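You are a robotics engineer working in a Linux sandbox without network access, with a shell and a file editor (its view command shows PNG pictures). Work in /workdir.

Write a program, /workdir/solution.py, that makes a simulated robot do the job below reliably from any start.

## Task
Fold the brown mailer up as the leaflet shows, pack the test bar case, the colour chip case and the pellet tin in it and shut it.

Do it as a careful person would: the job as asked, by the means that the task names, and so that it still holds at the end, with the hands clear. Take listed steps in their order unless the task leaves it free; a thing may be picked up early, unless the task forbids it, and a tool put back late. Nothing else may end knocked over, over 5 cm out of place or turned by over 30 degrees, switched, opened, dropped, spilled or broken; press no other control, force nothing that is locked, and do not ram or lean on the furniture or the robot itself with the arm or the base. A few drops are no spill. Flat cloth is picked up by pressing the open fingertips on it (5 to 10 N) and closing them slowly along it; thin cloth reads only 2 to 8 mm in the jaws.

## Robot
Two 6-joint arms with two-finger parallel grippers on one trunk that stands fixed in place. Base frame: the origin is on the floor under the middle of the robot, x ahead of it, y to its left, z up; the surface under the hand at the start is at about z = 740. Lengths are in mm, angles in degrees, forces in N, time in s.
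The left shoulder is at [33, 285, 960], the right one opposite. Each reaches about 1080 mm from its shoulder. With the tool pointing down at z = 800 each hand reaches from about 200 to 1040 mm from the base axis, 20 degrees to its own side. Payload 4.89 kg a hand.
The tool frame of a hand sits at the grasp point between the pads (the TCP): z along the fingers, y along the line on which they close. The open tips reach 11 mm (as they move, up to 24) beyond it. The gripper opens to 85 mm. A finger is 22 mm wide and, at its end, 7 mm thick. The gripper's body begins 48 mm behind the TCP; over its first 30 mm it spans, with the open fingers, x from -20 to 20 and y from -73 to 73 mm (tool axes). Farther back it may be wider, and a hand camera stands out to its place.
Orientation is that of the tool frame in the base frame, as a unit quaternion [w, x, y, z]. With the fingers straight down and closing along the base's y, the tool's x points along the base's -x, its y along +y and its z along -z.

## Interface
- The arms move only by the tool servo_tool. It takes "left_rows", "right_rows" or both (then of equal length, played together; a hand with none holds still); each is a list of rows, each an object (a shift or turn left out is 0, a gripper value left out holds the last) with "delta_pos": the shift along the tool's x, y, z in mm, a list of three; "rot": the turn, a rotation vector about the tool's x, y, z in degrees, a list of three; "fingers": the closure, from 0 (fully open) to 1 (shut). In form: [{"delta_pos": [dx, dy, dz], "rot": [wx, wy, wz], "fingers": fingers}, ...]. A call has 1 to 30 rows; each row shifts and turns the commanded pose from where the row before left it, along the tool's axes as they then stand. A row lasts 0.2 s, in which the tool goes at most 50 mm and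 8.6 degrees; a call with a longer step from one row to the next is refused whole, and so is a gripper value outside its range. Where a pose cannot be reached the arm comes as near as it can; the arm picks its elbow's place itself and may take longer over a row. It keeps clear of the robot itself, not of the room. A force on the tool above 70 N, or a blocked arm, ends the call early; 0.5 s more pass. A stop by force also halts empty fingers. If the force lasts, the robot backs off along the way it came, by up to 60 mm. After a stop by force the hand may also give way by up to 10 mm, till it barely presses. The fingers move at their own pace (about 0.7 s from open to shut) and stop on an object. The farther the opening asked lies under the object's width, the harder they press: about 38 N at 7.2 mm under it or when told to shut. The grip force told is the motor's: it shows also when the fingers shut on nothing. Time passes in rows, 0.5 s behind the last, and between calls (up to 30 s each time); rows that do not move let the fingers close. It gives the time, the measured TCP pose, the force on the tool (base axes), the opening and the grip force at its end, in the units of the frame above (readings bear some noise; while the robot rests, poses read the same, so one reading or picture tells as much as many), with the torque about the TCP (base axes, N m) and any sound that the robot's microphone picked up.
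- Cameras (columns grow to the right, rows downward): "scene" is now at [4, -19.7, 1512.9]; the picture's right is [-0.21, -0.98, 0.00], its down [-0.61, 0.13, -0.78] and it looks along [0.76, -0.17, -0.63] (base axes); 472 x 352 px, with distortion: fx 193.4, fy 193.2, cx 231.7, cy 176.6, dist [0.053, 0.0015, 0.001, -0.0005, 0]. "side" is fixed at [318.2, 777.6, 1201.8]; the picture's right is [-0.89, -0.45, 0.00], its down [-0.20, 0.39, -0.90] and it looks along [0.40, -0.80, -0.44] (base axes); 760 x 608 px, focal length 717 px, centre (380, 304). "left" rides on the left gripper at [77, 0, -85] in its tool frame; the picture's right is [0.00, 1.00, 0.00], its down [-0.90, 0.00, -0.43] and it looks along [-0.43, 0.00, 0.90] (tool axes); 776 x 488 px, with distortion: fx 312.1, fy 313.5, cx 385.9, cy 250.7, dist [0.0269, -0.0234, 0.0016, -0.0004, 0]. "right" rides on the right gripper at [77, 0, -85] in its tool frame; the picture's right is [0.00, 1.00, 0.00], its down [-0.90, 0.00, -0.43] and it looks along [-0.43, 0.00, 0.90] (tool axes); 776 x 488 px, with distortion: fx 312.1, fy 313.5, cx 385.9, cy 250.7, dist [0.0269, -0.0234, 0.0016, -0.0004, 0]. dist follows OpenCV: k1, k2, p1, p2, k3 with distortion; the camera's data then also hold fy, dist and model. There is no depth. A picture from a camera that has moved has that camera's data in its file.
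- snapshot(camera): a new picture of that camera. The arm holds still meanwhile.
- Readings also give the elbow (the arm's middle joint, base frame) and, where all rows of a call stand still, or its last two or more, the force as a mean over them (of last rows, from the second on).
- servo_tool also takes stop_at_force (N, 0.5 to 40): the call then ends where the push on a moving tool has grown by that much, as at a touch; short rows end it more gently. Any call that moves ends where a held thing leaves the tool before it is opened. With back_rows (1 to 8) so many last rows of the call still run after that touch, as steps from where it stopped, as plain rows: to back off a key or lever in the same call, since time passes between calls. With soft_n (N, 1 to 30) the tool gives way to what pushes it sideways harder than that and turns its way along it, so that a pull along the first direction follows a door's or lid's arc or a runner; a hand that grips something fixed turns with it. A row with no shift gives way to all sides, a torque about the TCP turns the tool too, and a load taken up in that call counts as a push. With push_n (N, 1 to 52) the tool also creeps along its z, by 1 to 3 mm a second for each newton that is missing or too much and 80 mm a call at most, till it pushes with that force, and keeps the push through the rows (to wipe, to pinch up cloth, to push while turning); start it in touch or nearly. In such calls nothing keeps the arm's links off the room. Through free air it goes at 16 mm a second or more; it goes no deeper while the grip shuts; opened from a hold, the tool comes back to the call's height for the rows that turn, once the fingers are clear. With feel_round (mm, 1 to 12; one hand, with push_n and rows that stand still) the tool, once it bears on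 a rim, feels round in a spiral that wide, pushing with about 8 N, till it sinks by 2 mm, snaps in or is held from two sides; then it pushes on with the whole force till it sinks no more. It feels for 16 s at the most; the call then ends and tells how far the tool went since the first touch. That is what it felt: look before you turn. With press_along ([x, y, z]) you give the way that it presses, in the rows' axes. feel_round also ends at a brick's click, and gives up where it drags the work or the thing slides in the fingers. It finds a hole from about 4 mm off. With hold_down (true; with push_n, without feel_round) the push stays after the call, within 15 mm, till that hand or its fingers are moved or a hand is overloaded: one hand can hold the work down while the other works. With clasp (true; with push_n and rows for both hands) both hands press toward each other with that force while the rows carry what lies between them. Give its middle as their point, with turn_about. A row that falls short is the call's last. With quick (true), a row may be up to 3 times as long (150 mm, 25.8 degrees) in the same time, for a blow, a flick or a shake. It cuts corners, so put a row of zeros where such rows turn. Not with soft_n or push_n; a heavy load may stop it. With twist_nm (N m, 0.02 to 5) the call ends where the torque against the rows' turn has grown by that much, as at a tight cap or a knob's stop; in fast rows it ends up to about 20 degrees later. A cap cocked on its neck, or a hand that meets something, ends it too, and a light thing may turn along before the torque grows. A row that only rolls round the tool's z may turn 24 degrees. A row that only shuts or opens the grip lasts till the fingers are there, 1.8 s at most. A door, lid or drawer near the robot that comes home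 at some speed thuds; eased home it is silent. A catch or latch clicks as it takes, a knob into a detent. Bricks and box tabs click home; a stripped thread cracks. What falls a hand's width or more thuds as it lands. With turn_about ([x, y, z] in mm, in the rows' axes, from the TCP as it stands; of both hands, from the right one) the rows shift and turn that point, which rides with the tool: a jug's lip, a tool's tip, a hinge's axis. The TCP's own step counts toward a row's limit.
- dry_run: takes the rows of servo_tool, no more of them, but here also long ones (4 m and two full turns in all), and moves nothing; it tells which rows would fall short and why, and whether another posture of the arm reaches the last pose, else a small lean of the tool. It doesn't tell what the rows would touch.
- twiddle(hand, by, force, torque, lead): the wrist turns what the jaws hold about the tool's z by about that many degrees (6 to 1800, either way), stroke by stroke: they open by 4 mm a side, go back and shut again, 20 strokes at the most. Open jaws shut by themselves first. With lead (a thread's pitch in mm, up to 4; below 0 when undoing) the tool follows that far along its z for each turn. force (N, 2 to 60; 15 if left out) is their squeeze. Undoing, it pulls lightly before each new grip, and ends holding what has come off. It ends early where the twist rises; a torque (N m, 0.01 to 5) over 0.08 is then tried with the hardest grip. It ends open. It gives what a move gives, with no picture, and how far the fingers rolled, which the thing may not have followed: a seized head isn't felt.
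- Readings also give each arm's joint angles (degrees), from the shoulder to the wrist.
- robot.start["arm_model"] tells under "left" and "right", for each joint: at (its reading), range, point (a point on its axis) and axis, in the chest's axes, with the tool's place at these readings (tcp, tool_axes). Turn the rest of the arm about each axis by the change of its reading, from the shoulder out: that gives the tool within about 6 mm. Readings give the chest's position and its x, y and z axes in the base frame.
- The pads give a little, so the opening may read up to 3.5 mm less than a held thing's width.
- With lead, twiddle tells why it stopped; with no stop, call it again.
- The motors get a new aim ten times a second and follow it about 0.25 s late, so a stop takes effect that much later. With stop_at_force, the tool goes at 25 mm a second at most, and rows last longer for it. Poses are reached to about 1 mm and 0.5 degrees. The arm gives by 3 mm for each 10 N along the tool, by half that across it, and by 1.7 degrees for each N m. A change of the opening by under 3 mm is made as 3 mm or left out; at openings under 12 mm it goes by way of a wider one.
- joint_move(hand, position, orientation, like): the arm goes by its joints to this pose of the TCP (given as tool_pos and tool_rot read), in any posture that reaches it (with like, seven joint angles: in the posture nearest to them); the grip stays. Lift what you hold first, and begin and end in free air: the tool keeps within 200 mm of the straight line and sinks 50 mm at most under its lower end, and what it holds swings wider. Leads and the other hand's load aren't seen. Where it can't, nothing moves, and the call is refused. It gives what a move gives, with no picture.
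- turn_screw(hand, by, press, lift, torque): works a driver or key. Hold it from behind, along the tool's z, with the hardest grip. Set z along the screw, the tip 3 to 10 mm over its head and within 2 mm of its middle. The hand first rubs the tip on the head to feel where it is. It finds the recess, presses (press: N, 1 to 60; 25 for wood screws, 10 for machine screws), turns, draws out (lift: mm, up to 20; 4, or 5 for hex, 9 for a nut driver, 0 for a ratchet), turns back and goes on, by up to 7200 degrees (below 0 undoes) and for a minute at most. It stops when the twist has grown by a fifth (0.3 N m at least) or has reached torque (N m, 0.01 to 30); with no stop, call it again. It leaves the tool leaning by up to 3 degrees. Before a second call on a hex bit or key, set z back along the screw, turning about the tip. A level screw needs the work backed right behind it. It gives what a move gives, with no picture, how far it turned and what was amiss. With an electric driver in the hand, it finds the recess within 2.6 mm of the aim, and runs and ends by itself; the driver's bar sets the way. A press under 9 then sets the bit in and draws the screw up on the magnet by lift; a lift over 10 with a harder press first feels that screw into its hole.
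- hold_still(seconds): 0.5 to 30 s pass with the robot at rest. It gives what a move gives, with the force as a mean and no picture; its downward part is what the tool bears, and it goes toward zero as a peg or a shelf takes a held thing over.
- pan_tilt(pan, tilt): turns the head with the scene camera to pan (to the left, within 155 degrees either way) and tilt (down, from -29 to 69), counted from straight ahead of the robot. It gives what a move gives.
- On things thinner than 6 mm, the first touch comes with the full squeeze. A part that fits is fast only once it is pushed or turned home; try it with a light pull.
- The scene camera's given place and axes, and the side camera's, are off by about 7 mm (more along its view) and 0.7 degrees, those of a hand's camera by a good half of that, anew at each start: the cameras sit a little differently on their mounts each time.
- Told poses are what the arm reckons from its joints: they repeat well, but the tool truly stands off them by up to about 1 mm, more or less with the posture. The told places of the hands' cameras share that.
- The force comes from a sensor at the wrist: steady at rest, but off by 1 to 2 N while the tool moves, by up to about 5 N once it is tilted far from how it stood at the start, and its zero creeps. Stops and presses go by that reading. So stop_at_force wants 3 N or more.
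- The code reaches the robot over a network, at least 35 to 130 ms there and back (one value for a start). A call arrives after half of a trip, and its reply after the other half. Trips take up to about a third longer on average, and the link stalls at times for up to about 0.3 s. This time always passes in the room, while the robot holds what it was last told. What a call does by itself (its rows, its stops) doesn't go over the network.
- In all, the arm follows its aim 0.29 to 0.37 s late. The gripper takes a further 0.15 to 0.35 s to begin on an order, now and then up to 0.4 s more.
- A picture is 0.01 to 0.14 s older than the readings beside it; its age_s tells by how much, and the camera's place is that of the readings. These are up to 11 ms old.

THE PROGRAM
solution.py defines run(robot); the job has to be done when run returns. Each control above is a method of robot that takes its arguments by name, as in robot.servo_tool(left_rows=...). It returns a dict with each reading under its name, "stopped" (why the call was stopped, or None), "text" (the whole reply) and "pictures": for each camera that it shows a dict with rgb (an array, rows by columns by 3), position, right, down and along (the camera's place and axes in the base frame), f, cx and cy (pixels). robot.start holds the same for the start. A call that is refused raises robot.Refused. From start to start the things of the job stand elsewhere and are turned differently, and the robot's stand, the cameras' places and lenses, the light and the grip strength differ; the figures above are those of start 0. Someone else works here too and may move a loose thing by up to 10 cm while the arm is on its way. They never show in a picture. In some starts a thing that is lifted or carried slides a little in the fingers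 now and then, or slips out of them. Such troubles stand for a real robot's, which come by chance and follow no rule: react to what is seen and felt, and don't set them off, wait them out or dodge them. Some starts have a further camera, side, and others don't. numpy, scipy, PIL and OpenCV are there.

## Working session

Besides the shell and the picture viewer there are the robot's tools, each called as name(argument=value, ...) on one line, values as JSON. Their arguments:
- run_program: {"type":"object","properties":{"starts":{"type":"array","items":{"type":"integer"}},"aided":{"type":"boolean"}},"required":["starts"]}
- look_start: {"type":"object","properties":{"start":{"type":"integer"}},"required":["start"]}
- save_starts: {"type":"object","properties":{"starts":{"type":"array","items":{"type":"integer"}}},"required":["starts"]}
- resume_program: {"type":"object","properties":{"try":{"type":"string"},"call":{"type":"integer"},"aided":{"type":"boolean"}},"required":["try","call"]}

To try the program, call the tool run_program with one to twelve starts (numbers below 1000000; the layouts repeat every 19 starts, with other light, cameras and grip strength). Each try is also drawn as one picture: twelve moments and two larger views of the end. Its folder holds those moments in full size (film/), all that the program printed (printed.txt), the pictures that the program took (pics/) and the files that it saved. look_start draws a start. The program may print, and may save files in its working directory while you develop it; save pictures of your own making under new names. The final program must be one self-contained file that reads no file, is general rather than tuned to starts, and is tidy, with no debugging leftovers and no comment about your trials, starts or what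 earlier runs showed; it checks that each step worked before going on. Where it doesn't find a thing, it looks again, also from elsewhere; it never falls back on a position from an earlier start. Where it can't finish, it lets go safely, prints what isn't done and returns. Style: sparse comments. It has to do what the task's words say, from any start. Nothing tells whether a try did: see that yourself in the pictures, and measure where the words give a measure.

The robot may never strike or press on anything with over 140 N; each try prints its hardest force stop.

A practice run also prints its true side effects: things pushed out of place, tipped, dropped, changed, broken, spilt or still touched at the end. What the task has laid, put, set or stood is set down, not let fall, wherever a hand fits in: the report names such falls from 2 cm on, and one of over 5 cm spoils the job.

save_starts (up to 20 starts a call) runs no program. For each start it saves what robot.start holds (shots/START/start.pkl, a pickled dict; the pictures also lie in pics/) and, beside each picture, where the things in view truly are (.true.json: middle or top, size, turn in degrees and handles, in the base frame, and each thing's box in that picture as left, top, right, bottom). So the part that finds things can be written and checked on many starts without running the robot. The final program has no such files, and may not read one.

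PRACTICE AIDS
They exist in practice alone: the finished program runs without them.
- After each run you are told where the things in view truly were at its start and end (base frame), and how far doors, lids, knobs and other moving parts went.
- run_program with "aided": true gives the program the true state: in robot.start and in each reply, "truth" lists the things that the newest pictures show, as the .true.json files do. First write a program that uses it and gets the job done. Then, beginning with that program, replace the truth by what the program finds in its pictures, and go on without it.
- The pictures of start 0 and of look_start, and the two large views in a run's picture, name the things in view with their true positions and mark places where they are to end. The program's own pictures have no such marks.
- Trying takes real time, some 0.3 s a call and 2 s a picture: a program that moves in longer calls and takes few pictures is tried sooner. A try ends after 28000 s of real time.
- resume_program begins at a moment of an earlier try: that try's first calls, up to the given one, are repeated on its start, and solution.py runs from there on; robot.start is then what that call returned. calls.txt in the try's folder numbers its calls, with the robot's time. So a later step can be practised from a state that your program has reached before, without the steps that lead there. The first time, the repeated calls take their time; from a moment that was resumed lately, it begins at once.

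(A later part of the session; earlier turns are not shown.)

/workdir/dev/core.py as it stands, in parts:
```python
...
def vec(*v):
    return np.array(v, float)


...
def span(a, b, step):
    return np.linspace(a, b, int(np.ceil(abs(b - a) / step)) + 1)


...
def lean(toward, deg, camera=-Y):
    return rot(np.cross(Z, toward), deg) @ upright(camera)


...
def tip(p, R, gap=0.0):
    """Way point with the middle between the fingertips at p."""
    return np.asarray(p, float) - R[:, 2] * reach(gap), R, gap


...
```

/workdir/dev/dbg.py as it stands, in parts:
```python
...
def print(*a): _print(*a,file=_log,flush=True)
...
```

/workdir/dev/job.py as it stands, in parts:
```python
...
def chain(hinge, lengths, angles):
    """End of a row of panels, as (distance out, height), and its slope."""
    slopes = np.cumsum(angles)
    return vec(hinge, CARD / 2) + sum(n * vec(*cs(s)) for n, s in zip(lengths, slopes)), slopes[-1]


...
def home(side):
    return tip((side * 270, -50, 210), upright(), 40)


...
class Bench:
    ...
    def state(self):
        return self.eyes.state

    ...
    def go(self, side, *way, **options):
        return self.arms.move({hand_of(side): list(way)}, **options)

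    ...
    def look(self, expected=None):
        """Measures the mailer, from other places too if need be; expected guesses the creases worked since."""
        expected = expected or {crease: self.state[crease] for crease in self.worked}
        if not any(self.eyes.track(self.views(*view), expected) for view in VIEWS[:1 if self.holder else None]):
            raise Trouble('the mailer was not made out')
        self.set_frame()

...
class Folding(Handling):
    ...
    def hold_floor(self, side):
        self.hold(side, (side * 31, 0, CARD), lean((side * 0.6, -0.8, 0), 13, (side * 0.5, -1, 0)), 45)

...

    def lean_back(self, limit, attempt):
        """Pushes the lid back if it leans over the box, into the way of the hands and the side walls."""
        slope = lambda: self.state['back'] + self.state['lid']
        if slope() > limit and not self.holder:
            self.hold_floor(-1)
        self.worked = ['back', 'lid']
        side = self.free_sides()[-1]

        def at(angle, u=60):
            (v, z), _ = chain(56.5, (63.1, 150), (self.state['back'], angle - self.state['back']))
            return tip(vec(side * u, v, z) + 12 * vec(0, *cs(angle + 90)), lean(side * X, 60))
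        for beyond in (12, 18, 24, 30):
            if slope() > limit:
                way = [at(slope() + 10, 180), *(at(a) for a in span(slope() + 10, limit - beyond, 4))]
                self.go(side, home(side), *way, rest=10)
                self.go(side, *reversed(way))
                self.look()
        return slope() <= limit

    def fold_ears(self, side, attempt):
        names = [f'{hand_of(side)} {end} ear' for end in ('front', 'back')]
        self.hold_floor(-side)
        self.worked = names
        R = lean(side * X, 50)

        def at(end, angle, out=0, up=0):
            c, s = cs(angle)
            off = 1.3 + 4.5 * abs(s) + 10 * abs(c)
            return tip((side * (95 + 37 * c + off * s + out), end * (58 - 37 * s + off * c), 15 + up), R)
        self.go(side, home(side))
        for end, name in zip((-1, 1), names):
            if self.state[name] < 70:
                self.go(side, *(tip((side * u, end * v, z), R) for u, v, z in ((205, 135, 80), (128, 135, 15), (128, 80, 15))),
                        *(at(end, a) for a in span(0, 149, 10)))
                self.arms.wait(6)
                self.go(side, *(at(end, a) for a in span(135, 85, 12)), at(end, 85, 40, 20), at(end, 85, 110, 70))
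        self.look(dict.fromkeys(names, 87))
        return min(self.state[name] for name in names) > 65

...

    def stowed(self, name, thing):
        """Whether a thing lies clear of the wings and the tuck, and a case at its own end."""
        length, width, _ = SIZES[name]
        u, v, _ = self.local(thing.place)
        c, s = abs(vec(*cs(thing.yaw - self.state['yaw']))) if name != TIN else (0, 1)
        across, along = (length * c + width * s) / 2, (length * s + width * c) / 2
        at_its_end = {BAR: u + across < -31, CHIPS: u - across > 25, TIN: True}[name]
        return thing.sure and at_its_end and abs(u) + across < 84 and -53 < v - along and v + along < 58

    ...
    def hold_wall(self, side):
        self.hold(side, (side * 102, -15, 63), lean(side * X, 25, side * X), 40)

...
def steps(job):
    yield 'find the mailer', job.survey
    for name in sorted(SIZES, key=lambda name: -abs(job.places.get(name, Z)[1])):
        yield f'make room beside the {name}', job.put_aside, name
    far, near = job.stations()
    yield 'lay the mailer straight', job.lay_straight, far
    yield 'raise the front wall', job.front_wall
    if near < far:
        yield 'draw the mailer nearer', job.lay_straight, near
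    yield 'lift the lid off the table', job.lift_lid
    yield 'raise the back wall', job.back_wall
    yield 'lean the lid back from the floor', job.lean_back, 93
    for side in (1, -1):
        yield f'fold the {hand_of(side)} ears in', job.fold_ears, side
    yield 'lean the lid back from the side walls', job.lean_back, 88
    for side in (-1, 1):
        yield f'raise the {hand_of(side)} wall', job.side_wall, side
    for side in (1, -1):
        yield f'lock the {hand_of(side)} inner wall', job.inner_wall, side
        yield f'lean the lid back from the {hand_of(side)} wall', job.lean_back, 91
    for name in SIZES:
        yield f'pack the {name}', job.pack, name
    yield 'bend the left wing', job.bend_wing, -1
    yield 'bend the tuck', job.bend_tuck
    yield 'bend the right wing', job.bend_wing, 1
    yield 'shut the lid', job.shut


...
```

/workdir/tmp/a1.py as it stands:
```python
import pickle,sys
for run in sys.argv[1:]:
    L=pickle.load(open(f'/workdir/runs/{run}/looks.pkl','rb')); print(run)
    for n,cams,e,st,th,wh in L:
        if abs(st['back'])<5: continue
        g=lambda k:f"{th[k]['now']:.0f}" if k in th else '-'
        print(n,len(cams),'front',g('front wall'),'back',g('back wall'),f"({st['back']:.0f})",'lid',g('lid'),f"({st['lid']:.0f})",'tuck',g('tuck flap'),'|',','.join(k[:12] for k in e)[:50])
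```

View /workdir/runs/041_start12/film/07_678s.png

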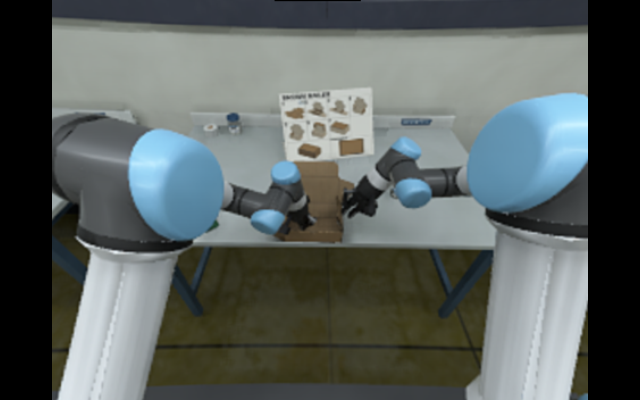

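```bash
cd /workdir && ls runs/041_start12/pics | tr '\n' ' ' | cut -c1-1500; echo; grep -n "STEP lock the right" runs/040_start12/log.txt; awk '/STEP lock the right/,/STEP lock the left/' runs/040_start12/log.txt | sed 's/ servo//; s/left /l./g; s/right /r./g; s/  */ /g' | cut -c1-150; sed -n 420,432p dev/job.py; sed -n 432,462p dev/job.py
```

```text
224_right.json 224_right.png 233_right.json 233_right.png 246_right.json 246_right.png 252_right.json 252_right.png 261_right.json 261_right.png 271_right.json 271_right.png 280_left.json 280_left.png 290_left.json 290_left.png 295_left.json 295_left.png 312_left.json 312_left.png 320_right.json 320_right.png 336_right.json 336_right.png 364_right.json 364_right.png 369_left.json 369_left.png 370_right.json 370_right.png 377_right.json 377_right.png 399_left.json 399_left.png 400_right.json 400_right.png 406_right.json 406_right.png 430_right.json 430_right.png 435_left.json 435_left.png 436_right.json 436_right.png 442_right.json 442_right.png 465_right.json 465_right.png 471_left.json 471_left.png 472_right.json 472_right.png 478_right.json 478_right.png 501_right.json 501_right.png 

125:STEP lock the right inner wall call 275 t=632
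STEP lock the r.inner wall call 275 t=632
 c 276 t=634 r:[269.8 -49.6 233.4] F=[-0.4 -0.5 -0.5] o=40.0 
 c 277 t=637 r:[215.9 0.4 68.4] F=[ 0.4 -0.6 -0.9] o=20.0 r.inner=19 r.top=1 r.wall=46
 c 278 t=640 r:[120.6 -0.5 102.1] F=[ 1.3 -0.5 -1. ] o=20.0 r.inner=20 r.top=3 r.wall=89
 c 279 t=646 r:[89.9 0. 45.5] F=[ 1.6 -1.2 3.4] o=34.5 r.wall=90 r.inner=49 r.top=97
 !! STOP 280 stopped in row 12 (r.hand): the held thing l.the tool; the commanded pose is now the measured one
 c 280 t=649 r:[95.1 -0.7 52.7] F=[ 0. -0.6 -0.2] o=20.0 touch r.top=77 r.inner=102 r.wall=90
 c 281 t=651 r:[96.2 -0.2 53. ] F=[ 1.7 -1.1 0.6] o=11.5 r.top=79 r.inner=100 r.wall=90
 SOUND 282 click, click
 c 282 t=653 r:[96.6 -0.2 52.7] F=[ 3.6 -2.4 2.5] o=9.5 r.top=80 r.inner=100 r.wall=90
 c 283 t=655 r:[96.6 -0.1 52.6] F=[ 5.5 -6.4 19. ] o=9.5 r.top=80 r.inner=100 r.wall=90
 c 284 t=658 r:[96.7 0.3 52.3] F=[-0.1 -0.5 -0.2] o=34.5 r.top=80 r.inner=99 r.wall=90
 c 285 t=660 r:[ 95.8 0.2 129.6] F=[ 0.4 -0.5 -0.8] o=34.5 r.top=80 r.inner=99 r.wall=90
 c 286 t=661 r:[ 94.3 -0.1 100.5] F=[ 0.3 -0.7 0. ] o=0.0 r.top=80 r.inner=99 r.wall=90
 c 287 t=664 r:[93.4 0.4 88.9] F=[ 0.1 -7.6 25.1] o=0.0 r.top=94 r.inner=86 r.wall=90
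 c 288 t=665 r:[ 94.6 -0. 132.2] F=[-0.3 -0.7 -0.7] o=0.0 r.top=94 r.inner=86 r.wall=90
 c 289 t=666 r:[150.5 -19.5 173.9] F=[ 0. -0.2 -0.2] o=0.0 r.top=94 r.inner=86
 c 290 t=669 r:[176.9 52.3 288. ] F=[ 1. -1.1 -0.8] o=84.8 r.inner=86
 look #291 q=0.75 at=[639.2 -0.9 -90.9] err=[-0.8 1.1 0.1] RW=89 RT=90 RI=90/86
STEP lean the lid back from the r.wall call 291 t=669
STEP lock the l.inner wall call 291 t=669
            self.go(1, at(-40, 30, 50))
        R = lean(-Y, 35, X)
        self.go(1, at(-12, 5, 50), step=10)
        self.get_under(1, at(9, 7, 50))
        self.go(1, *(at(11, a, 50, 2) for a in span(10, 163, 6)))
        self.arms.wait(8)
        self.go(1, *(at(11, a, 50, 2) for a in span(155, 75, 8)), at(-20, 75, 50, 2))
        self.look({'front': 90, **dict.fromkeys(ears('front'), -30)})
        return self.state['front'] > 80

    def hold_floor(self, side):
        self.hold(side, (side * 31, 0, CARD), lean((side * 0.6, -0.8, 0), 13, (side * 0.5, -1, 0)), 45)


    def push_lid(self, top, back_to):
        """Gets a finger behind the tuck and swings the back wall up by it."""
        low = max(self.state['back'] - 11, 6)
        p, R, gap = under_lid(low, 170)
        self.go(1, home(1), (p + 90 * Z, R, gap), under_lid(low, 110))
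        self.get_under(1, under_lid(low))
        self.go(1, *(under_lid(a) for a in span(low, top, 6)), step=20)
        self.arms.wait(3)
        self.go(1, *(under_lid(a) for a in span(top - 6, back_to, 7)), under_lid(back_to, 170))

    def lift_lid(self, attempt):
        """Starts at a wing's far edge, where the push points at the holding hand and does not turn the blank."""
        self.hold_floor(-1)
        self.worked = ['back', 'lid']
        out = unit((0.33, 0.95, 0))
        R = lean(out, 6, np.cross(out, Z))

        def edge(depth, angle=0):
            (v, z), _ = chain(56.5, (63.1, 97.5 - depth), (angle, min(0.75 * angle, 11)))
            return pad(vec(104, v, z0 + z - CARD / 2), R, out)
        if self.state['back'] < 9:
            self.go(1, home(1), pad(vec(160, 230, 150), R, out))
            z0 = self.floor_at(1, vec(106, 226, 0), R, out)
            depth = self.preload(1, edge, out, 8 + attempt / 2)
            self.go(1, *(edge(depth - min(a / 20, 1), a) for a in span(1, 48, 3.5)), step=12, rest=10)
            self.go(1, *(edge((depth - 1) * a / 48, a) for a in span(44, 22, 4)), edge(-15, 20), step=12)
            self.arms.shift('right', vec(90, 0, 70))
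            self.look({'back': 14, 'lid': 0})
        if self.state['back'] >= 9:
            self.push_lid(78, 26)
```

```bash
cd /workdir && python3 -c "
import cv2,numpy as np
a=[cv2.imread('runs/041_start12/pics/%s.png'%n) for n in ('336_right','364_right','369_left','370_right')]
a=[cv2.resize(x[20:330,170:620],None,fx=1.6,fy=1.6,interpolation=cv2.INTER_CUBIC) for x in a]
cv2.imwrite('tmp/t.png',np.vstack([np.hstack(a[:2]),np.hstack(a[2:])]))"
```

```text
(no output)
```

View /workdir/tmp/t.png

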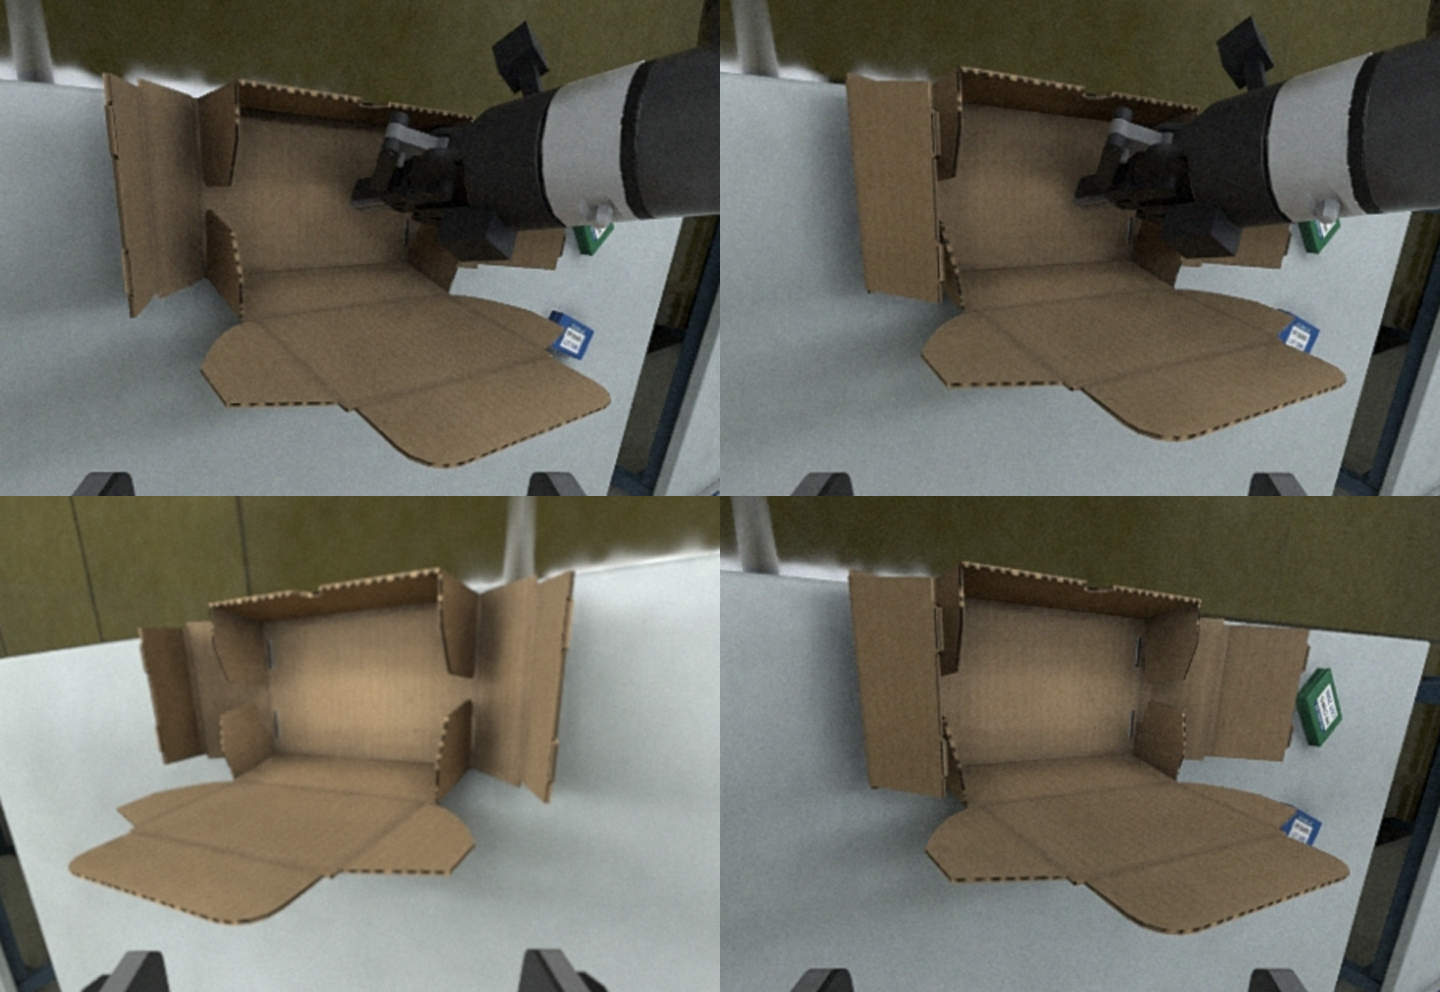

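```bash
cd /workdir && python3 tmp/a1.py 041_start12 | head -14; cat tmp/c2.py | head -40; sed -n 1,200p dev/model.py | grep -n "def " 
```

```text
041_start12
193 1 front 91 back 32 (32) lid 9 (10) tuck - | 
204 1 front 82 back 92 (90) lid 6 (7) tuck 0 | back,lid,left back ea,right back e
209 1 front 82 back 79 (79) lid 6 (6) tuck 0 | back,lid
217 1 front 82 back 79 (78) lid 6 (7) tuck - | 
226 1 front 85 back 85 (84) lid 6 (7) tuck - | right front ,right back e
234 1 front 85 back 85 (84) lid 6 (7) tuck - | 
243 1 front 86 back 85 (84) lid 6 (6) tuck - | left front e,left back ea
248 1 front 86 back 74 (74) lid 6 (6) tuck - | back,lid
263 1 front 86 back 74 (74) lid 6 (6) tuck - | left wall,left top,left inner
271 1 front 86 back 74 (74) lid 6 (6) tuck - | 
286 1 front 86 back 74 (73) lid 6 (6) tuck - | right wall,right top,right inner
312 1 front 82 back 77 (76) lid 6 (7) tuck - | right wall,right top,right inner
318 2 front - back - (77) lid 6 (6) tuck 0 | right wall,right top,right inner
exec(open('/workdir/dev/core.py').read())
exec(open('/workdir/dev/model.py').read())
def chain(hinge, lengths, angles):
    slopes = np.cumsum(angles)
    return vec(hinge, CARD / 2) + sum(n * vec(*cs(s)) for n, s in zip(lengths, slopes)), slopes[-1]
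side=1; out=X
def at(p, tilt, gap): return pad(vec(side * p[0], 0, p[1]), lean(out, tilt), -out, gap)
def rolling(slope):
    top = np.clip(slope - 35, 0, 92)
    p, _ = chain(98.3, (63, 6.9, np.interp(slope, (118, 150), (10, 46))), (90, top, slope - top))
    p = p + (1.3 + 7 * np.clip((65 - slope) / 50, 0, 1)) * vec(*cs(slope))
    tilt = min(25, (180 - slope) * 0.45)
    return at(p, tilt, max((101 - p[0]) / cs(tilt)[0], np.interp(slope, (140, 160), (30, 0))))
W=[rolling(s) for s in range(40,151,10)]+[at((u,z),t,101-u) for u,z,t in ((73,22,9),(81,24.5,4),(90,28,0))]+[tip((94.5,v,z),upright()) for v in (-28,0,28) for z in (51,110)]
def ear(end,angle):
    c,s=cs(angle); off=1.3+4.5*abs(s)+10*abs(c)
    return tip((95+37*c+off*s,end*(58-37*s+off*c),15),lean(X,50))
E=[ear(e,a) for e in (-1,1) for a in (90,120,149)]
for u,v,to,deg,cam in ((35,-5,(1,0),8,(0.6,-1)),(31,0,(0.6,-0.8),13,(0.5,-1)),(31,0,(0.65,-0.75),14,(0.5,-1))):
    R=lean(unit((-to[0],to[1],0)),deg,(-cam[0],cam[1],0)); H=tip((-u,v,2.6),R)
    print(u,v,to,deg,cam,'roll',[round(handgap(H,w)) for w in W],'ears',[round(handgap(H,w)) for w in E])
    for lid in (0,10,15):
        a={'F':96,'B':90,'lid':lid,**{n+k:x for n in 'LR' for k,x in (('FE',87),('BE',87),('O',90),('T',92),('I',87))}}; o={}
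        for p in ((u,v,2.6),(u,v,20),(u,v,40),(u,v,85),(u+12,v,125),(130,v-10,150)):
            for k,d in clear(*tip(vec(*p)*(-1,1,1),R),a,lim=14).items():
                if not k.startswith(('base','table')): o[k]=min(d,o.get(k,99))
        print('   ',lid,o)
    B=rot(Z,-90)
    for x in (545,630,700):
        q,e=ARMS['left'].ik(vec(x,0,740)+B@H[0],B@H[1]); print('   ',x,q.round(),round(e,1),ARMS['left'].margin(q).min().round())
for lid in (0,3,6):
    a={'F':90,'B':90,'lid':lid}; o={}
    for w in W:
        for k,d in clear(*w,a,lim=14).items():
            if k.startswith(('lid','tuck','RW')): o[k]=min(d,o.get(k,99))
    print('worker',lid,o)
7:def rv(a): return Rot.from_rotvec(a).as_matrix()
9:    def __init__(s,h):
13:    def fk(s,q):
19:    def ik(s,p,R,q=None,n=60):
29:    def margin(s,q): return np.minimum(q-s.rng[:,0],s.rng[:,1]-q)
30:    def capsules(s,q):
38:def boxpts(c,hs,R=np.eye(3),d=3.0):
43:def link(a,b,hx,r,d=3.0):
46:def tiplen(op):
49:def gripper(op):
65:def mir(P,s): return [(s*x,y) for x,y in P]
79:def panels(ang):
86:def polydist(Q,poly):
92:def clear(p,R,op,ang,lim=12):
105:def handgap(a,b):
108:def draw(ang,hands,size=420,span=520,cen=(0,30,110)):
```

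```bash
cd /workdir && python3 - <<'E'
s=open('dev/job.py').read()
a=s.index("    def lean_back(self, limit, attempt):"); b=s.index("    def fold_ears(")
s=s[:a]+s[b:]
new='''    def lean_back(self, attempt):
        """Nudges the lid back if it leans over the box, into the way of the hands and the side walls."""
        def at(back, u=60):
            (v, z), _ = chain(56.5, (63.1, 150), (back, self.state['lid']))
            return tip(vec(side * u, v - 12, z), lean(side * X, 60))

        def clear():
            return chain(56.5, (63.1, 150), (self.state['back'], self.state['lid']))[0][0] > 46
        if not clear():
            self.hold_wall(1)
            self.worked, side = ['back', 'lid'], -1
            start = self.state['back'] + 8
            way = [at(start, 180), *(at(a) for a in span(start, 84 - 5 * attempt, 2))]
            self.go(side, home(side), *way, rest=10)
            self.go(side, *reversed(way))
            self.look()
        return clear()

'''
print(new)
E
```

```text
    def lean_back(self, attempt):
        """Nudges the lid back if it leans over the box, into the way of the hands and the side walls."""
        def at(back, u=60):
            (v, z), _ = chain(56.5, (63.1, 150), (back, self.state['lid']))
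            return tip(vec(side * u, v - 12, z), lean(side * X, 60))

        def clear():
            return chain(56.5, (63.1, 150), (self.state['back'], self.state['lid']))[0][0] > 46
        if not clear():
            self.hold_wall(1)
            self.worked, side = ['back', 'lid'], -1
            start = self.state['back'] + 8
            way = [at(start, 180), *(at(a) for a in span(start, 84 - 5 * attempt, 2))]
            self.go(side, home(side), *way, rest=10)
            self.go(side, *reversed(way))
            self.look()
        return clear()
```

```bash
cd /workdir && python3 - <<'E'
s=open('dev/job.py').read()
a=s.index("    def lean_back(self, limit, attempt):"); b=s.index("    def fold_ears(")
s=s[:a]+s[b:]
new='''    def lean_back(self, attempt):
        """Nudges the lid back if it leans over the box, into the way of the hands and the side walls."""
        def top(back):
            return vec(0, *chain(56.5, (63.1, 150), (back, self.state['lid']))[0])
        if top(self.state['back'])[1] < 46:
            if not self.holder:
                self.hold_floor(-1)
            self.worked, side = ['back', 'lid'], -self.holder[0]
            backs = span(self.state['back'] + 8, 84 - 5 * attempt, 2)
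            way = [tip(top(back) + (side * u, -12, 0), lean(side * X, 60)) for back, u in [(backs[0], 180), *((b, 60) for b in backs)]]
            self.go(side, home(side), *way, rest=10)
            self.go(side, *reversed(way))
            self.look()
        return top(self.state['back'])[1] >= 46

'''
s=s.replace("    def stowed(self",new+"    def stowed(self")
s=s.replace("    yield 'lean the lid back from the floor', job.lean_back, 93\n","").replace("    yield 'lean the lid back from the side walls', job.lean_back, 88\n","")
s=s.replace("job.lean_back, 91","job.lean_back")
s=s.replace(", 45)\n\n\n    def push_lid",", 45)\n\n    def push_lid")
open('dev/job.py','w').write(s)
E
./B from='039_start12:raise the back wall' until='pack the colour chip case'
```

```text
raise the back wall call 185
```

resume_program(try="039_start12", call=185, aided=true)

```text
start 12: the program ran to its end; ended at 526 s after 58 calls; force stops 0; side effects: none; picture: runs/042_start12/film.png
truly, at the start (base frame, mm): brown mailer middle [705.0, -36.0, 741.0], turned -104.0 degrees; test bar case middle [814.0, 381.0, 749.0], turned 67.0 degrees; brown mailer inside top [709.0, -37.0, 743.0], turned -104.0 degrees; colour chip case middle [954.0, 141.0, 748.0], turned -139.0 degrees; pellet tin middle [790.0, -315.0, 749.0], turned 8.0 degrees; brown mailer left inner wall middle [752.0, 157.0, 741.0], turned to 0.0 degrees (shut 90.0, open 0.0); brown mailer left wall top middle [744.0, 124.0, 741.0], turned to 0.0 degrees (shut 90.0, open 0.0); brown mailer left front ear middle [649.0, 101.0, 741.0], turned to -0.0 degrees (shut 90.0, open 0.0); brown mailer left outer wall middle [736.0, 90.0, 741.0], turned to -0.0 degrees (shut 90.0, open 0.0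); brown mailer right inner wall middle [658.0, -230.0, 741.0], turned to 0.0 degrees (shut 90.0, open 0.0); brown mailer right wall top middle [666.0, -196.0, 741.0], turned to 0.0 degrees (shut 90.0, open 0.0); brown mailer left back ear middle [817.0, 60.0, 741.0], turned to 0.0 degrees (shut 90.0, open 0.0); brown mailer right back ear middle [761.0, -173.0, 741.0], turned to 0.0 degrees (shut 90.0, open 0.0); brown mailer right outer wall middle [674.0, -163.0, 741.0], turned to -0.0 degrees (shut 90.0, open 0.0); brown mailer right lid wing middle [849.0, -185.0, 741.0], turned to 0.0 degrees (shut 90.0, open 0.0); brown mailer front wall middle [620.0, -16.0, 741.0], turned to 0.0 degrees (shut 90.0, open 0.0)
truly, at the end (base frame, mm): brown mailer middle [748.0, -36.0, 741.0], turned -114.0 degrees; test bar case middle [814.0, 381.0, 749.0], turned 67.0 degrees; brown mailer inside top [751.0, -38.0, 743.0], turned -114.0 degrees; colour chip case middle [664.0, 379.0, 748.0], turned -138.0 degrees; pellet tin middle [826.0, -341.0, 749.0], turned 9.0 degrees; brown mailer right lid wing middle [734.0, -151.0, 841.0], turned to 0.0 degrees (shut 90.0, open 0.0); brown mailer left front ear middle [729.0, 101.0, 768.0], turned to -23.9 degrees (shut 90.0, open 0.0); brown mailer right inner wall middle [666.0, -218.0, 742.0], turned to 0.1 degrees (shut 90.0, open 0.0); brown mailer tuck flap middle [725.0, -26.0, 899.0], turned to 0.2 degrees (shut 90.0, open 0.0); brown mailer right wall top middle [680.0, -187.0, 742.0], turned to -0.1 degrees (shut 90.0, open 0.0); brown mailer left lid wing middle [824.0, 51.0, 841.0], turned to 0.0 degrees (shut 90.0, open 0.0); brown mailer right back ear middle [762.0, -174.0, 769.0], turned to -11.4 degrees (shut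 90.0, open 0.0); brown mailer right outer wall middle [695.0, -155.0, 742.0], turned to 0.1 degrees (shut 90.0, open 0.0); brown mailer right front ear middle [633.0, -114.0, 768.0], turned to -23.9 degrees (shut 90.0, open 0.0); brown mailer left inner wall middle [829.0, 145.0, 742.0], turned to 1.1 degrees (shut 90.0, open 0.0); brown mailer left wall top middle [815.0, 114.0, 742.0], turned to -1.2 degrees (shut 90.0, open 0.0)
truly, parts that move: brown mailer left inner wall turns from 90 (shut) to 0 (open) degrees: 0 at the start, 0 to 1.6 on the way, 1.1 at the end; brown mailer left wall top turns from 90 (shut) to 0 (open) degrees: 0 at the start, -1.4 to 0 on the way, -1.2 at the end; brown mailer left front ear turns from 90 (shut) to 0 (open) degrees: -0 at the start, -31.5 to -0 on the way, -23.9 at the end; brown mailer left outer wall turns from 90 (shut) to 0 (open) degrees: -0 at the start, -0 to 1.4 on the way, 0.1 at the end; brown mailer right inner wall turns from 90 (shut) to 0 (open) degrees: 0 at the start, 0 to 0.1 on the way, 0.1 at the end; brown mailer right wall top turns from 90 (shut) to 0 (open) degrees: 0 at the start, -0.1 to 0 on the way, -0.1 at the end; brown mailer left back ear turns from 90 (shut) to 0 (open) degrees: 0 at the start, -44.1 to 0 on the way, -11.4 at the end; brown mailer right back ear turns from 90 (shut) to 0 (open) degrees: 0 at the start, -44.1 to 0 on the way, -11.4 at the end
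```

```bash
cd /workdir && ./L | cut -c1-150
```

```text
== 042_start12
STEP raise the back wall call 185 t=361
  look #193 q=0.79 at=[634.4  -1.2 -90.7] err=[0.4 0.8 0.3] 
  look #204 q=0.64 at=[633.3  -0.9 -90.6] err=[-0.7  1.1  0.4] front=88/81 back=90/91 lid=7/7 LBE=-30/-21 RBE=-22
STEP fold the right ears in call 204 t=427
fold the right ears in: the holding hand did not meet the card where it should
  look #214 q=0.59 at=[688.  -10.3 -93.6] err=[ 0.   0.7 -0.6] lid=4/60 LBE=-30/-10 RBE=-22/-10
fold the right ears in: the holding hand did not meet the card where it should
  look #222 q=0.45 at=[ 731.5  -23.3 -105.2] err=[-0.5  0.7 -0.2] lid=8/61 LBE=-31/-11 RBE=-29/-11
fold the right ears in: the holding hand did not meet the card where it should
  look #230 q=0.46 at=[ 742.5  -30.5 -111.8] err=[0.5 1.5 0.2] lid=4/61 LBE=-28/-11 RBE=-26/-11
fold the right ears in: the holding hand did not meet the card where it should
  look #238 q=0.58 at=[ 747.1  -33.4 -113.3] err=[ 0.1  1.6 -0.3] lid=25/61 LBE=-24/-11
fold the right ears in: the holding hand did not meet the card where it should
Not done: could not fold the right ears in; the steps after it are left undone too.
END t=526 real=217
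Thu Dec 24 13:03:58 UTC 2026
```

```bash
cd /workdir && ./LC 042_start12 203 214 200; python3 tmp/c2.py; sed -n 38,104p dev/model.py
```

```text
 c 203 t=427 r:[177.1 51.1 287.8] F=[ 0.4 -1.1 -0.9] o=85.2 l.back ear=-21 back=91 lid=7
 look #204 q=0.64 at=[633.3 -0.9 -90.6] err=[-0.7 1.1 0.4] front=88/81 back=90/91 lid=7/7 LBE=-30/-21 RBE=-22
STEP fold the r.ears in call 204 t=427
 c 205 t=432 l:[-182.9 2.4 106. ] F=[2. 0.6 1.4] o=85.2 
 c 206 t=436 l:[-269.7 -50. 232.5] F=[ 0.2 0.4 -0.4] o=40.5 
 c 207 t=439 l:[-32.9 -4.8 112.3] F=[ 0. -0.6 6.2] o=0.0 
 c 208 t=442 l:[-32.6 -3.9 50.7] F=[1.6 1.2 1.8] o=0.0 touch
fold the r.ears in: the holding hand did not meet the card where it should
 c 209 t=445 r:[269.9 -51. 233. ] F=[-0.3 -0.5 -0.3] o=40.5 
 c 210 t=447 l:[-33.4 -3.6 138.2] F=[ 1.3 0.8 -0.1] o=0.0 
 c 211 t=450 l:[-270. -49.5 233.4] F=[ 0.6 -0.1 -0.3] o=40.0 
 c 212 t=452 l:[-176.2 52.2 287.6] F=[1.8 0.7 1.6] o=84.8 r:[176.7 51.5 288.1] F=[ 0.4 -1.1 -1.3] o=85.2 
 look #214 q=0.59 at=[688. -10.3 -93.6] err=[ 0. 0.7 -0.6] lid=4/60 LBE=-30/-10 RBE=-22/-10
35 -5 (1, 0) 8 (0.6, -1) roll [79, 75, 72, 70, 69, 69, 67, 66, 63, 52, 44, 41, 36, 33, 32, 39, 56, 35, 55, 39, 57] ears [109, 94, 80, 112, 98, 86]
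    0 {'lid:b': 13.4, 'LBE:f': 12.5, 'LO:f': 6.8, 'LT:f': 2.5, 'LI:f': 2.5, 'tuck:b': 13.4}
    10 {'lid:b': -1.2, 'tuck:b': -1.3, 'LBE:f': 12.5, 'LO:f': 6.8, 'LT:f': 2.5, 'LI:f': 2.5, 'LW:b': 9.6, 'lid:f': 3.1, 'LW:f': 1.7, 'tuck:f': 4.9}
    15 {'lid:f': -1.2, 'lid:b': -1.3, 'tuck:b': -1.3, 'LBE:f': 12.5, 'LO:f': 6.8, 'LT:f': 2.5, 'LI:f': 2.5, 'LW:f': -0.9, 'LW:b': 5.6, 'tuck:f': -1.3}
    545 [ 23.  34. 108. 146.  83.  -8.] 0.0 56.0
    630 [ 20.  41.  95. 139.  82. -11.] 0.0 69.0
    700 [ 18.  47.  83. 132.  82. -13.] 0.0 65.0
31 0 (0.6, -0.8) 13 (0.5, -1) roll [75, 71, 68, 66, 65, 65, 64, 64, 61, 49, 40, 39, 34, 30, 29, 31, 51, 32, 53, 44, 63] ears [102, 87, 72, 108, 94, 82]
    0 {'F:f': 11.7, 'LO:f': 9.9, 'LT:f': 5.6, 'LI:f': 5.6}
    10 {'F:f': 11.7, 'LO:f': 9.9, 'LT:f': 5.6, 'LI:f': 5.6, 'tuck:b': 6.8}
    15 {'F:f': 11.7, 'tuck:b': -1.3, 'LO:f': 9.9, 'LT:f': 5.6, 'LI:f': 5.6, 'lid:b': 5.4, 'lid:f': 6.0, 'tuck:f': 4.8, 'LW:f': 7.9}
    545 [ 25.  34. 114. 160.  87.  -1.] 0.0 50.0
    630 [ 22.  40. 101. 154.  87.  -4.] 0.0 63.0
    700 [ 20.  45.  90. 148.  86.  -7.] 0.0 67.0
31 0 (0.65, -0.75) 14 (0.5, -1) roll [77, 74, 71, 69, 67, 67, 67, 66, 63, 51, 43, 41, 37, 33, 32, 35, 55, 35, 58, 46, 67] ears [105, 90, 75, 109, 95, 83]
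    0 {'F:f': 11.7, 'LO:f': 7.9, 'LT:f': 3.6, 'LI:f': 3.6}
    10 {'F:f': 11.7, 'LO:f': 7.9, 'LT:f': 3.6, 'LI:f': 3.6, 'tuck:b': 7.2}
    15 {'F:f': 11.7, 'LO:f': 7.9, 'LT:f': 3.6, 'LI:f': 3.6, 'lid:b': 5.8, 'tuck:b': -1.3, 'LW:b': 13.8, 'lid:f': 7.3, 'tuck:f': 5.1, 'LW:f': 8.0}
    545 [ 25.  34. 114. 162.  86.  -2.] 0.0 50.0
    630 [ 21.  40. 102. 155.  85.  -5.] 0.0 62.0
    700 [ 19.  45.  91. 149.  85.  -7.] 0.0 67.0
worker 0 {'lid:f': 7.7, 'lid:b': 0.2, 'tuck:b': -0.4, 'RW:f': 7.7, 'RW:b': 0.2, 'tuck:f': 7.7}
worker 3 {'RW:b': 0.5, 'lid:b': 0.5, 'tuck:b': -1.2, 'lid:f': 2.0, 'tuck:f': -0.2, 'RW:f': 2.4, 'lid:p': 11.9, 'RW:p': 11.8}
worker 6 {'lid:b': -1.3, 'RW:b': -1.3, 'tuck:b': -1.3, 'lid:p': 7.5, 'lid:f': -1.3, 'tuck:f': -1.3, 'RW:p': 7.4, 'RW:f': -1.3}
def boxpts(c,hs,R=np.eye(3),d=3.0):
    g=[np.linspace(-h,h,max(2,int(np.ceil(2*h/d))+1)) for h in hs]
    G=np.stack(np.meshgrid(*g,indexing='ij'),-1).reshape(-1,3)
    G=G[(np.abs(np.abs(G)-hs)<1e-6).any(1)]
    return G@R.T+c
def link(a,b,hx,r,d=3.0):
    a=np.array([0,*a]);b=np.array([0,*b]);v=b-a;L=np.linalg.norm(v);v=v/L
    return boxpts((a+b)/2,np.array([hx,r,L/2+r*0.7]),np.c_[[1,0,0],np.cross(v,[1,0,0]),v],d)
def tiplen(op):
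    y=op/2+7.5-13.2; return -77.2+np.sqrt(57.5**2-y*y)+44.4
_G={}
def gripper(op):
    """surface points in the tool frame and a label each: 0 pad, 1 finger, 2 body, 3 camera"""
    op=round(op)
    if op in _G: return _G[op]
    y=op/2; L=tiplen(op); piv=(y+7.5,L-44.4); kn=(y+25.5,L-51)
    a=np.arctan2(piv[0]-13.2,piv[1]+77.2); da=np.arctan2(37,44)-a
    dr=(30.6+31.7*np.cos(-0.119+da),-83.2+31.7*np.sin(-0.119+da))
    F=[(boxpts([0,y+3.3,L-18.75],np.array([11,3.3,18.75]),d=2),0),(boxpts([0,y+9.5,L-23],np.array([7.5,3,16])),1),
       (link(piv,kn,13.5,6),1),(link((y+7,L-38),piv,13.5,6),1),(link((13.2,-77.2),piv,19.5,5.5),1),(link(kn,dr,6,5),1),(link((30.6,-83.2),dr,12,6),1)]
    F+= [(p*[1,-1,1],l) for p,l in F]
    F+=[(boxpts([0,0,-77],np.array([19.5,37,13]),d=4),2),(boxpts([0,0,-100],np.array([30,41,10]),d=5),2)]
    t=np.linspace(0,2*np.pi,48,endpoint=False)
    F+=[(np.concatenate([np.c_[39*np.cos(t),39*np.sin(t),t*0+z] for z in range(-240,-108,6)]),2)]
    Rc=np.array([[0,1,0],[-.9,0,-.43],[-.43,0,.9]]).T
    F+=[(boxpts(np.array([77,0,-85])-Rc[:,2]*12,np.array([22,22,13]),Rc,4),3),(boxpts([55,0,-118],np.array([20,15,6]),d=5),3)]
    _G[op]=(np.concatenate([p for p,l in F]),np.concatenate([np.full(len(p),l) for p,l in F])); return _G[op]
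def mir(P,s): return [(s*x,y) for x,y in P]
PAN={'base':(None,None,None,[(-98.3,-56.5),(98.3,-56.5),(98.3,56.5),(-98.3,56.5)]),
 'F':('base',(0,-56.5),(-1,0),[(-95.5,-56.5),(95.5,-56.5),(95.5,-119.5),(-95.5,-119.5)]),
 'B':('base',(0,56.5),(1,0),[(-95.5,56.5),(95.5,56.5),(95.5,119.5),(-95.5,119.5)]),
 'lid':('B',(0,119.6),(1,0),[(-87,119.6),(87,119.6),(87,229),(-87,229)]),
 'tuck':('lid',(0,229),(1,0),[(-82,229),(82,229),(82,270),(77,281),(66,285),(-66,285),(-77,281),(-82,270)])}
for s,n in ((1,'R'),(-1,'L')):
    ax=(0,-s)
    PAN[n+'FE']=('F',(95*s,0),ax,mir([(95,-60),(143,-60),(148,-65),(148,-102),(124,-116),(95,-117.5)],s))
    PAN[n+'BE']=('B',(95*s,0),ax,mir([(95,60),(143,60),(148,65),(148,102),(124,116),(95,117.5)],s))
    PAN[n+'O']=('base',(98.3*s,0),ax,mir([(98.3,-58.5),(162,-58.5),(162,58.5),(98.3,58.5)],s))
    PAN[n+'T']=(n+'O',(161.3*s,0),ax,mir([(161.3,-54.5),(168.2,-54.5),(168.2,54.5),(161.3,54.5)],s))
    PAN[n+'I']=(n+'T',(168.2*s,0),ax,mir([(168.2,-54.5),(230,-51),(230,51),(168.2,54.5)],s))
    PAN[n+'W']=('lid',(87*s,0),ax,mir([(87,121),(102,126),(118,137),(132,153),(141,170),(141,205),(87,222)],s))
def panels(ang):
    T={}
    for n,(par,pv,ax,poly) in PAN.items():
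        if par is None: T[n]=(np.eye(3),np.zeros(3)); continue
        R,t=T[par]; D=rv(np.array([*ax,0.])*np.radians(ang.get(n,0))); p=np.array([*pv,1.3])
        T[n]=(R@D,R@(p-D@p)+t)
    return T
def polydist(Q,poly):
    P=np.array(poly,float); Pn=np.roll(P,-1,0); d=Pn-P
    w=Q[:,None,:]-P[None]; t=np.clip((w*d).sum(-1)/(d*d).sum(-1),0,1)
    dist=np.linalg.norm(w-t[...,None]*d,axis=-1).min(1)
    cr=d[None,:,0]*w[...,1]-d[None,:,1]*w[...,0]
    return np.where((cr>=0).all(1)|(cr<=0).all(1),0,dist)
def clear(p,R,op,ang,lim=12):
    G,lab=gripper(op); W=G@R.T+p; out={}
    for n,(Rp,t) in panels(ang).items():
        Q=(W-t)@Rp; m=np.abs(Q[:,2]-1.3)<lim+2
        if not m.any(): continue
        d=np.hypot(polydist(Q[m,:2],PAN[n][3]),Q[m,2]-1.3)-1.3
        for l in range(4):
            k=lab[m]==l
            if k.any() and d[k].min()<lim: out[n+':'+'pfbc'[l]]=round(float(d[k].min()),1)
    for l in range(4):
        z=W[lab==l,2].min()
        if z<lim and l>0: out['table:'+'pfbc'[l]]=round(float(z),1)
    return out
```

View /workdir/runs/042_start12/film.png

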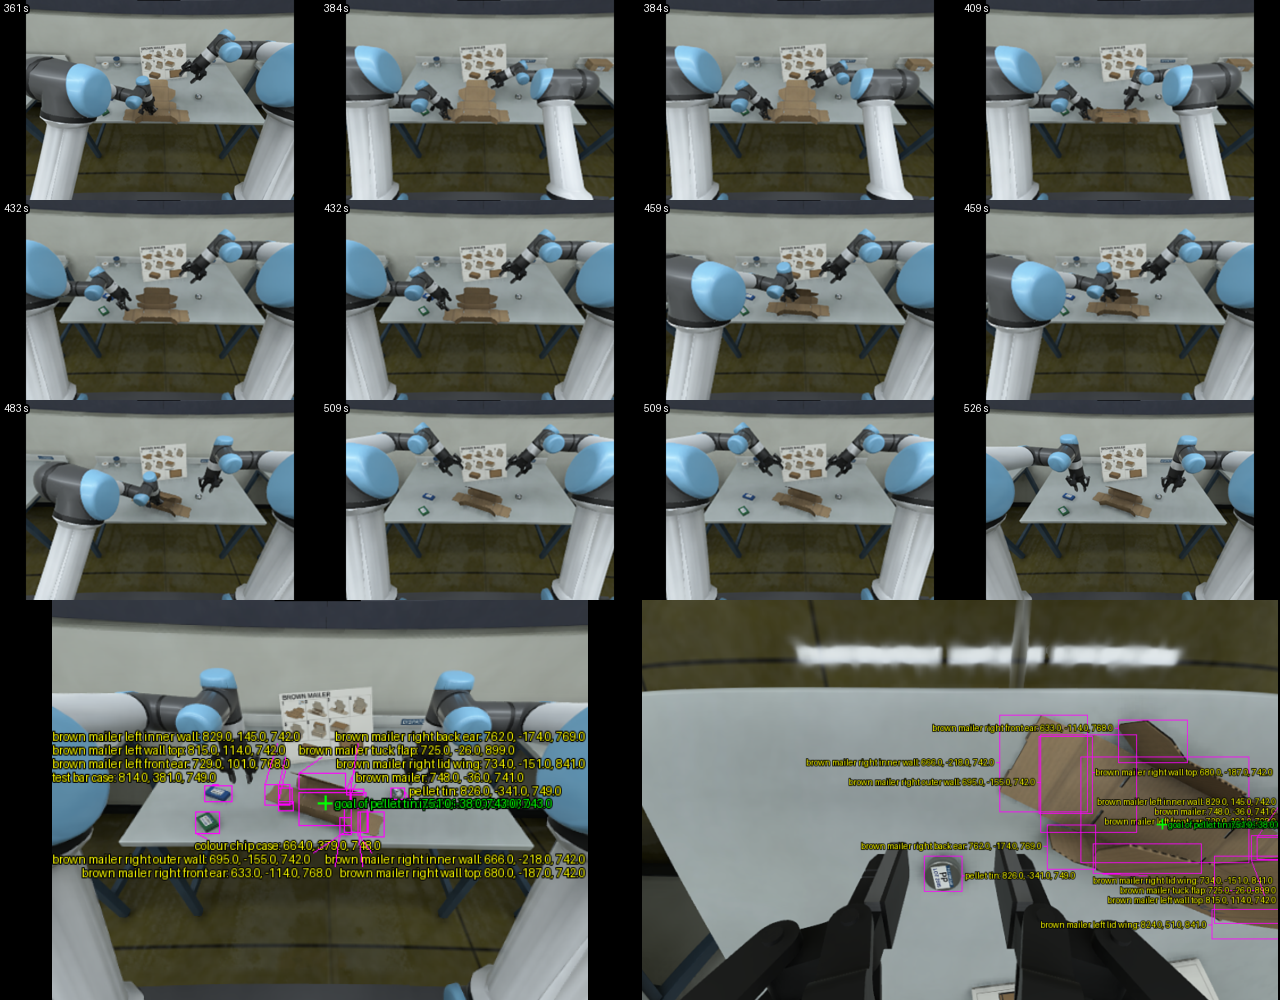

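```bash
cd /workdir && cat dev/looks.py | head -30; cat dev/v.py; ls runs/040_start12/pics/*.png | tr '\n' ' ' | sed 's#runs/040_start12/pics/##g'; python3 -c "
import cv2,numpy as np
a=[cv2.imread('runs/041_start12/pics/%s.png'%n) for n in ('336_right','312_left')]
a=[cv2.resize(a[0][20:240,370:700],None,fx=2.4,fy=2.4,interpolation=cv2.INTER_CUBIC),cv2.resize(a[1][20:240,80:410],None,fx=2.4,fy=2.4,interpolation=cv2.INTER_CUBIC)]
a=np.hstack(a); cv2.imwrite('tmp/t.png',np.uint8(255*(a/255.)**0.6))"
```

```text
exec(open('/workdir/dev/v.py').read())
TN={'front wall':'front','back wall':'back','lid':'lid','tuck flap':'tuck'}
for h in HANDS: TN.update({f'{h} front ear':f'{h} front ear',f'{h} back ear':f'{h} back ear',f'{h} outer wall':f'{h} wall',f'{h} wall top':f'{h} top',f'{h} inner wall':f'{h} inner',f'{h} lid wing':f'{h} wing'})
def looks(run):
    """list of (n, pictures, expected, state, truth)"""
    L=pickle.load(open(f'/workdir/runs/{run}/looks.pkl','rb'))
    calls=[l for l in open(f'/workdir/runs/{run}/calls.txt') if l.strip()[:1].isdigit()]
    snaps=[i+1 for i,l in enumerate(calls) if 'snapshot' in l]
    fs=[f for f in sorted(glob.glob(f'/workdir/runs/{run}/pics/*.png')) if not f.split('/')[-1].startswith('000_')]
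    F=dict(zip(snaps[-len(fs):],fs)); out=[]; prev=None
    for n,cams,e,st,th,wh in L:
        P=[pic(F[n-len(cams)+1+i]) for i in range(len(cams))]
        for p in P: p.balance(wh[p.camera])
        tr={TN[k]:t['now'] for k,t in th.items() if k in TN}
        if 'brown mailer' in th: m=th['brown mailer']; tr.update(x=m['centre'][0],y=m['centre'][1],yaw=m['yaw'])
        out.append(dict(n=n,P=P,e=e,st=st,tr=tr,prev=prev or st)); prev=st
    return out
def show_edges(p,st,scale=2,within=2):
    im=overlay(p,st,scale); fr=placed(st); found,tried=p.edges(st,fr,within)
    for name,rows in found.items():
        px=p.project(p.face(fr[name],rows[:,:2]),st); d=rows[:,4]-(px*rows[:,2:4]).sum(1)
        for q,n,dd in zip(px,rows[:,2:4],d): cv2.circle(im,tuple(np.int32((q+n*dd+.5)*scale)),2,(0,255,0) if abs(dd)<1.2 else (255,0,0),-1)
    m=p.silhouette(st,fr); ys,xs=np.nonzero(m); cx,cy=int((xs.min()+xs.max())/2*scale),int((ys.min()+ys.max())/2*scale)
    im=np.pad(im,((400,400),(400,400),(0,0))); return im[cy+400-260:cy+400+260,cx+400-320:cx+400+320]
def tile(ims,n=2,f='/workdir/tmp/t.png'):
    ims=ims+[ims[0]*0]*(-len(ims)%n); Image.fromarray(np.vstack([np.hstack(ims[i:i+n]) for i in range(0,len(ims),n)])).save(f)
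import sys,glob,pickle,time,json; sys.path.insert(0,'/workdir/dev')
import util
from PIL import Image
exec(open('/workdir/dev/core.py').read()+open('/workdir/dev/see.py').read())
np.set_printoptions(precision=2,suppress=True,linewidth=200)
def pic(path):
    path=path.rsplit('.png',1)[0]; return Picture(path.split('_')[-1],util.load(path))
def blank_state(x,y,yaw): return {**{k:0.0 for k in PANELS},**{k:0.0 for h in HANDS for k in MOUNTS[h]},'x':x,'y':y,'z':740.,'yaw':yaw}
def ringwhite(p,st):
    m=p.silhouette(st,placed(st)); ring=(cv2.dilate(m,np.ones((61,61),np.uint8))>cv2.dilate(m,np.ones((21,21),np.uint8)))&p.free
    px=p.rgb[ring]; px=px[px.sum(1)>=np.percentile(px.sum(1),50)]
    return np.median(px,0)
def truepose(th):
    # least squares over all listed centres of a flat blank
    C={'':(0,0),'front wall':(0,-88),'back wall':(0,88.05),'lid':(0,174.3),'tuck flap':(0,257)}
    A=[];B=[]
    for n,t in th.items():
        n=n.replace('brown mailer','').strip(); s=1 if n.startswith('right') else -1
        q=C.get(n) or {'outer wall':(s*129.8,0),'wall top':(s*164.75,0),'inner wall':(s*199.1,0)}.get(n.split(' ',1)[-1])
        if q is not None and 'centre' in t: A.append(complex(*q));B.append(complex(*t['centre'][:2]))
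    A=np.array(A);B=np.array(B); r=((B-B.mean())*np.conj(A-A.mean())).sum(); r/=abs(r); c=B.mean()-r*A.mean()
    return c.real,c.imag,np.degrees(np.angle(r)),np.abs(c+r*A-B).max(),len(A)
def overlay(p,st,scale=1):
    im=p.rgb.astype(np.uint8).copy(); im=cv2.resize(im,None,fx=scale,fy=scale,interpolation=cv2.INTER_CUBIC); fr=placed(st)
    for n,pn in PANELS.items():
        px=(p.project(p.face(fr[n],pn[3]),st)+.5)*scale-.5; cv2.polylines(im,[np.round(px*8).astype(np.int32)],True,(255,0,255),1,cv2.LINE_AA,3)
    return im
193_right.png 199_right.png 213_right.png 221_right.png 230_right.png 243_right.png 252_right.png 262_right.png 271_left.png 281_left.png 298_left.png 306_right.png 322_right.png 339_right.png 348_left.png 364_left.png 368_left.png 369_right.png 372_left.png 374_left.png 390_left.png 392_left.png 393_right.png 396_left.png 398_left.png 415_right.png 417_left.png 418_right.png 421_right.png 423_right.png 437_left.png 442_left.png 449_left.png 456_right.png 465_right.png 471_right.png 485_left.png 486_right.png 
```

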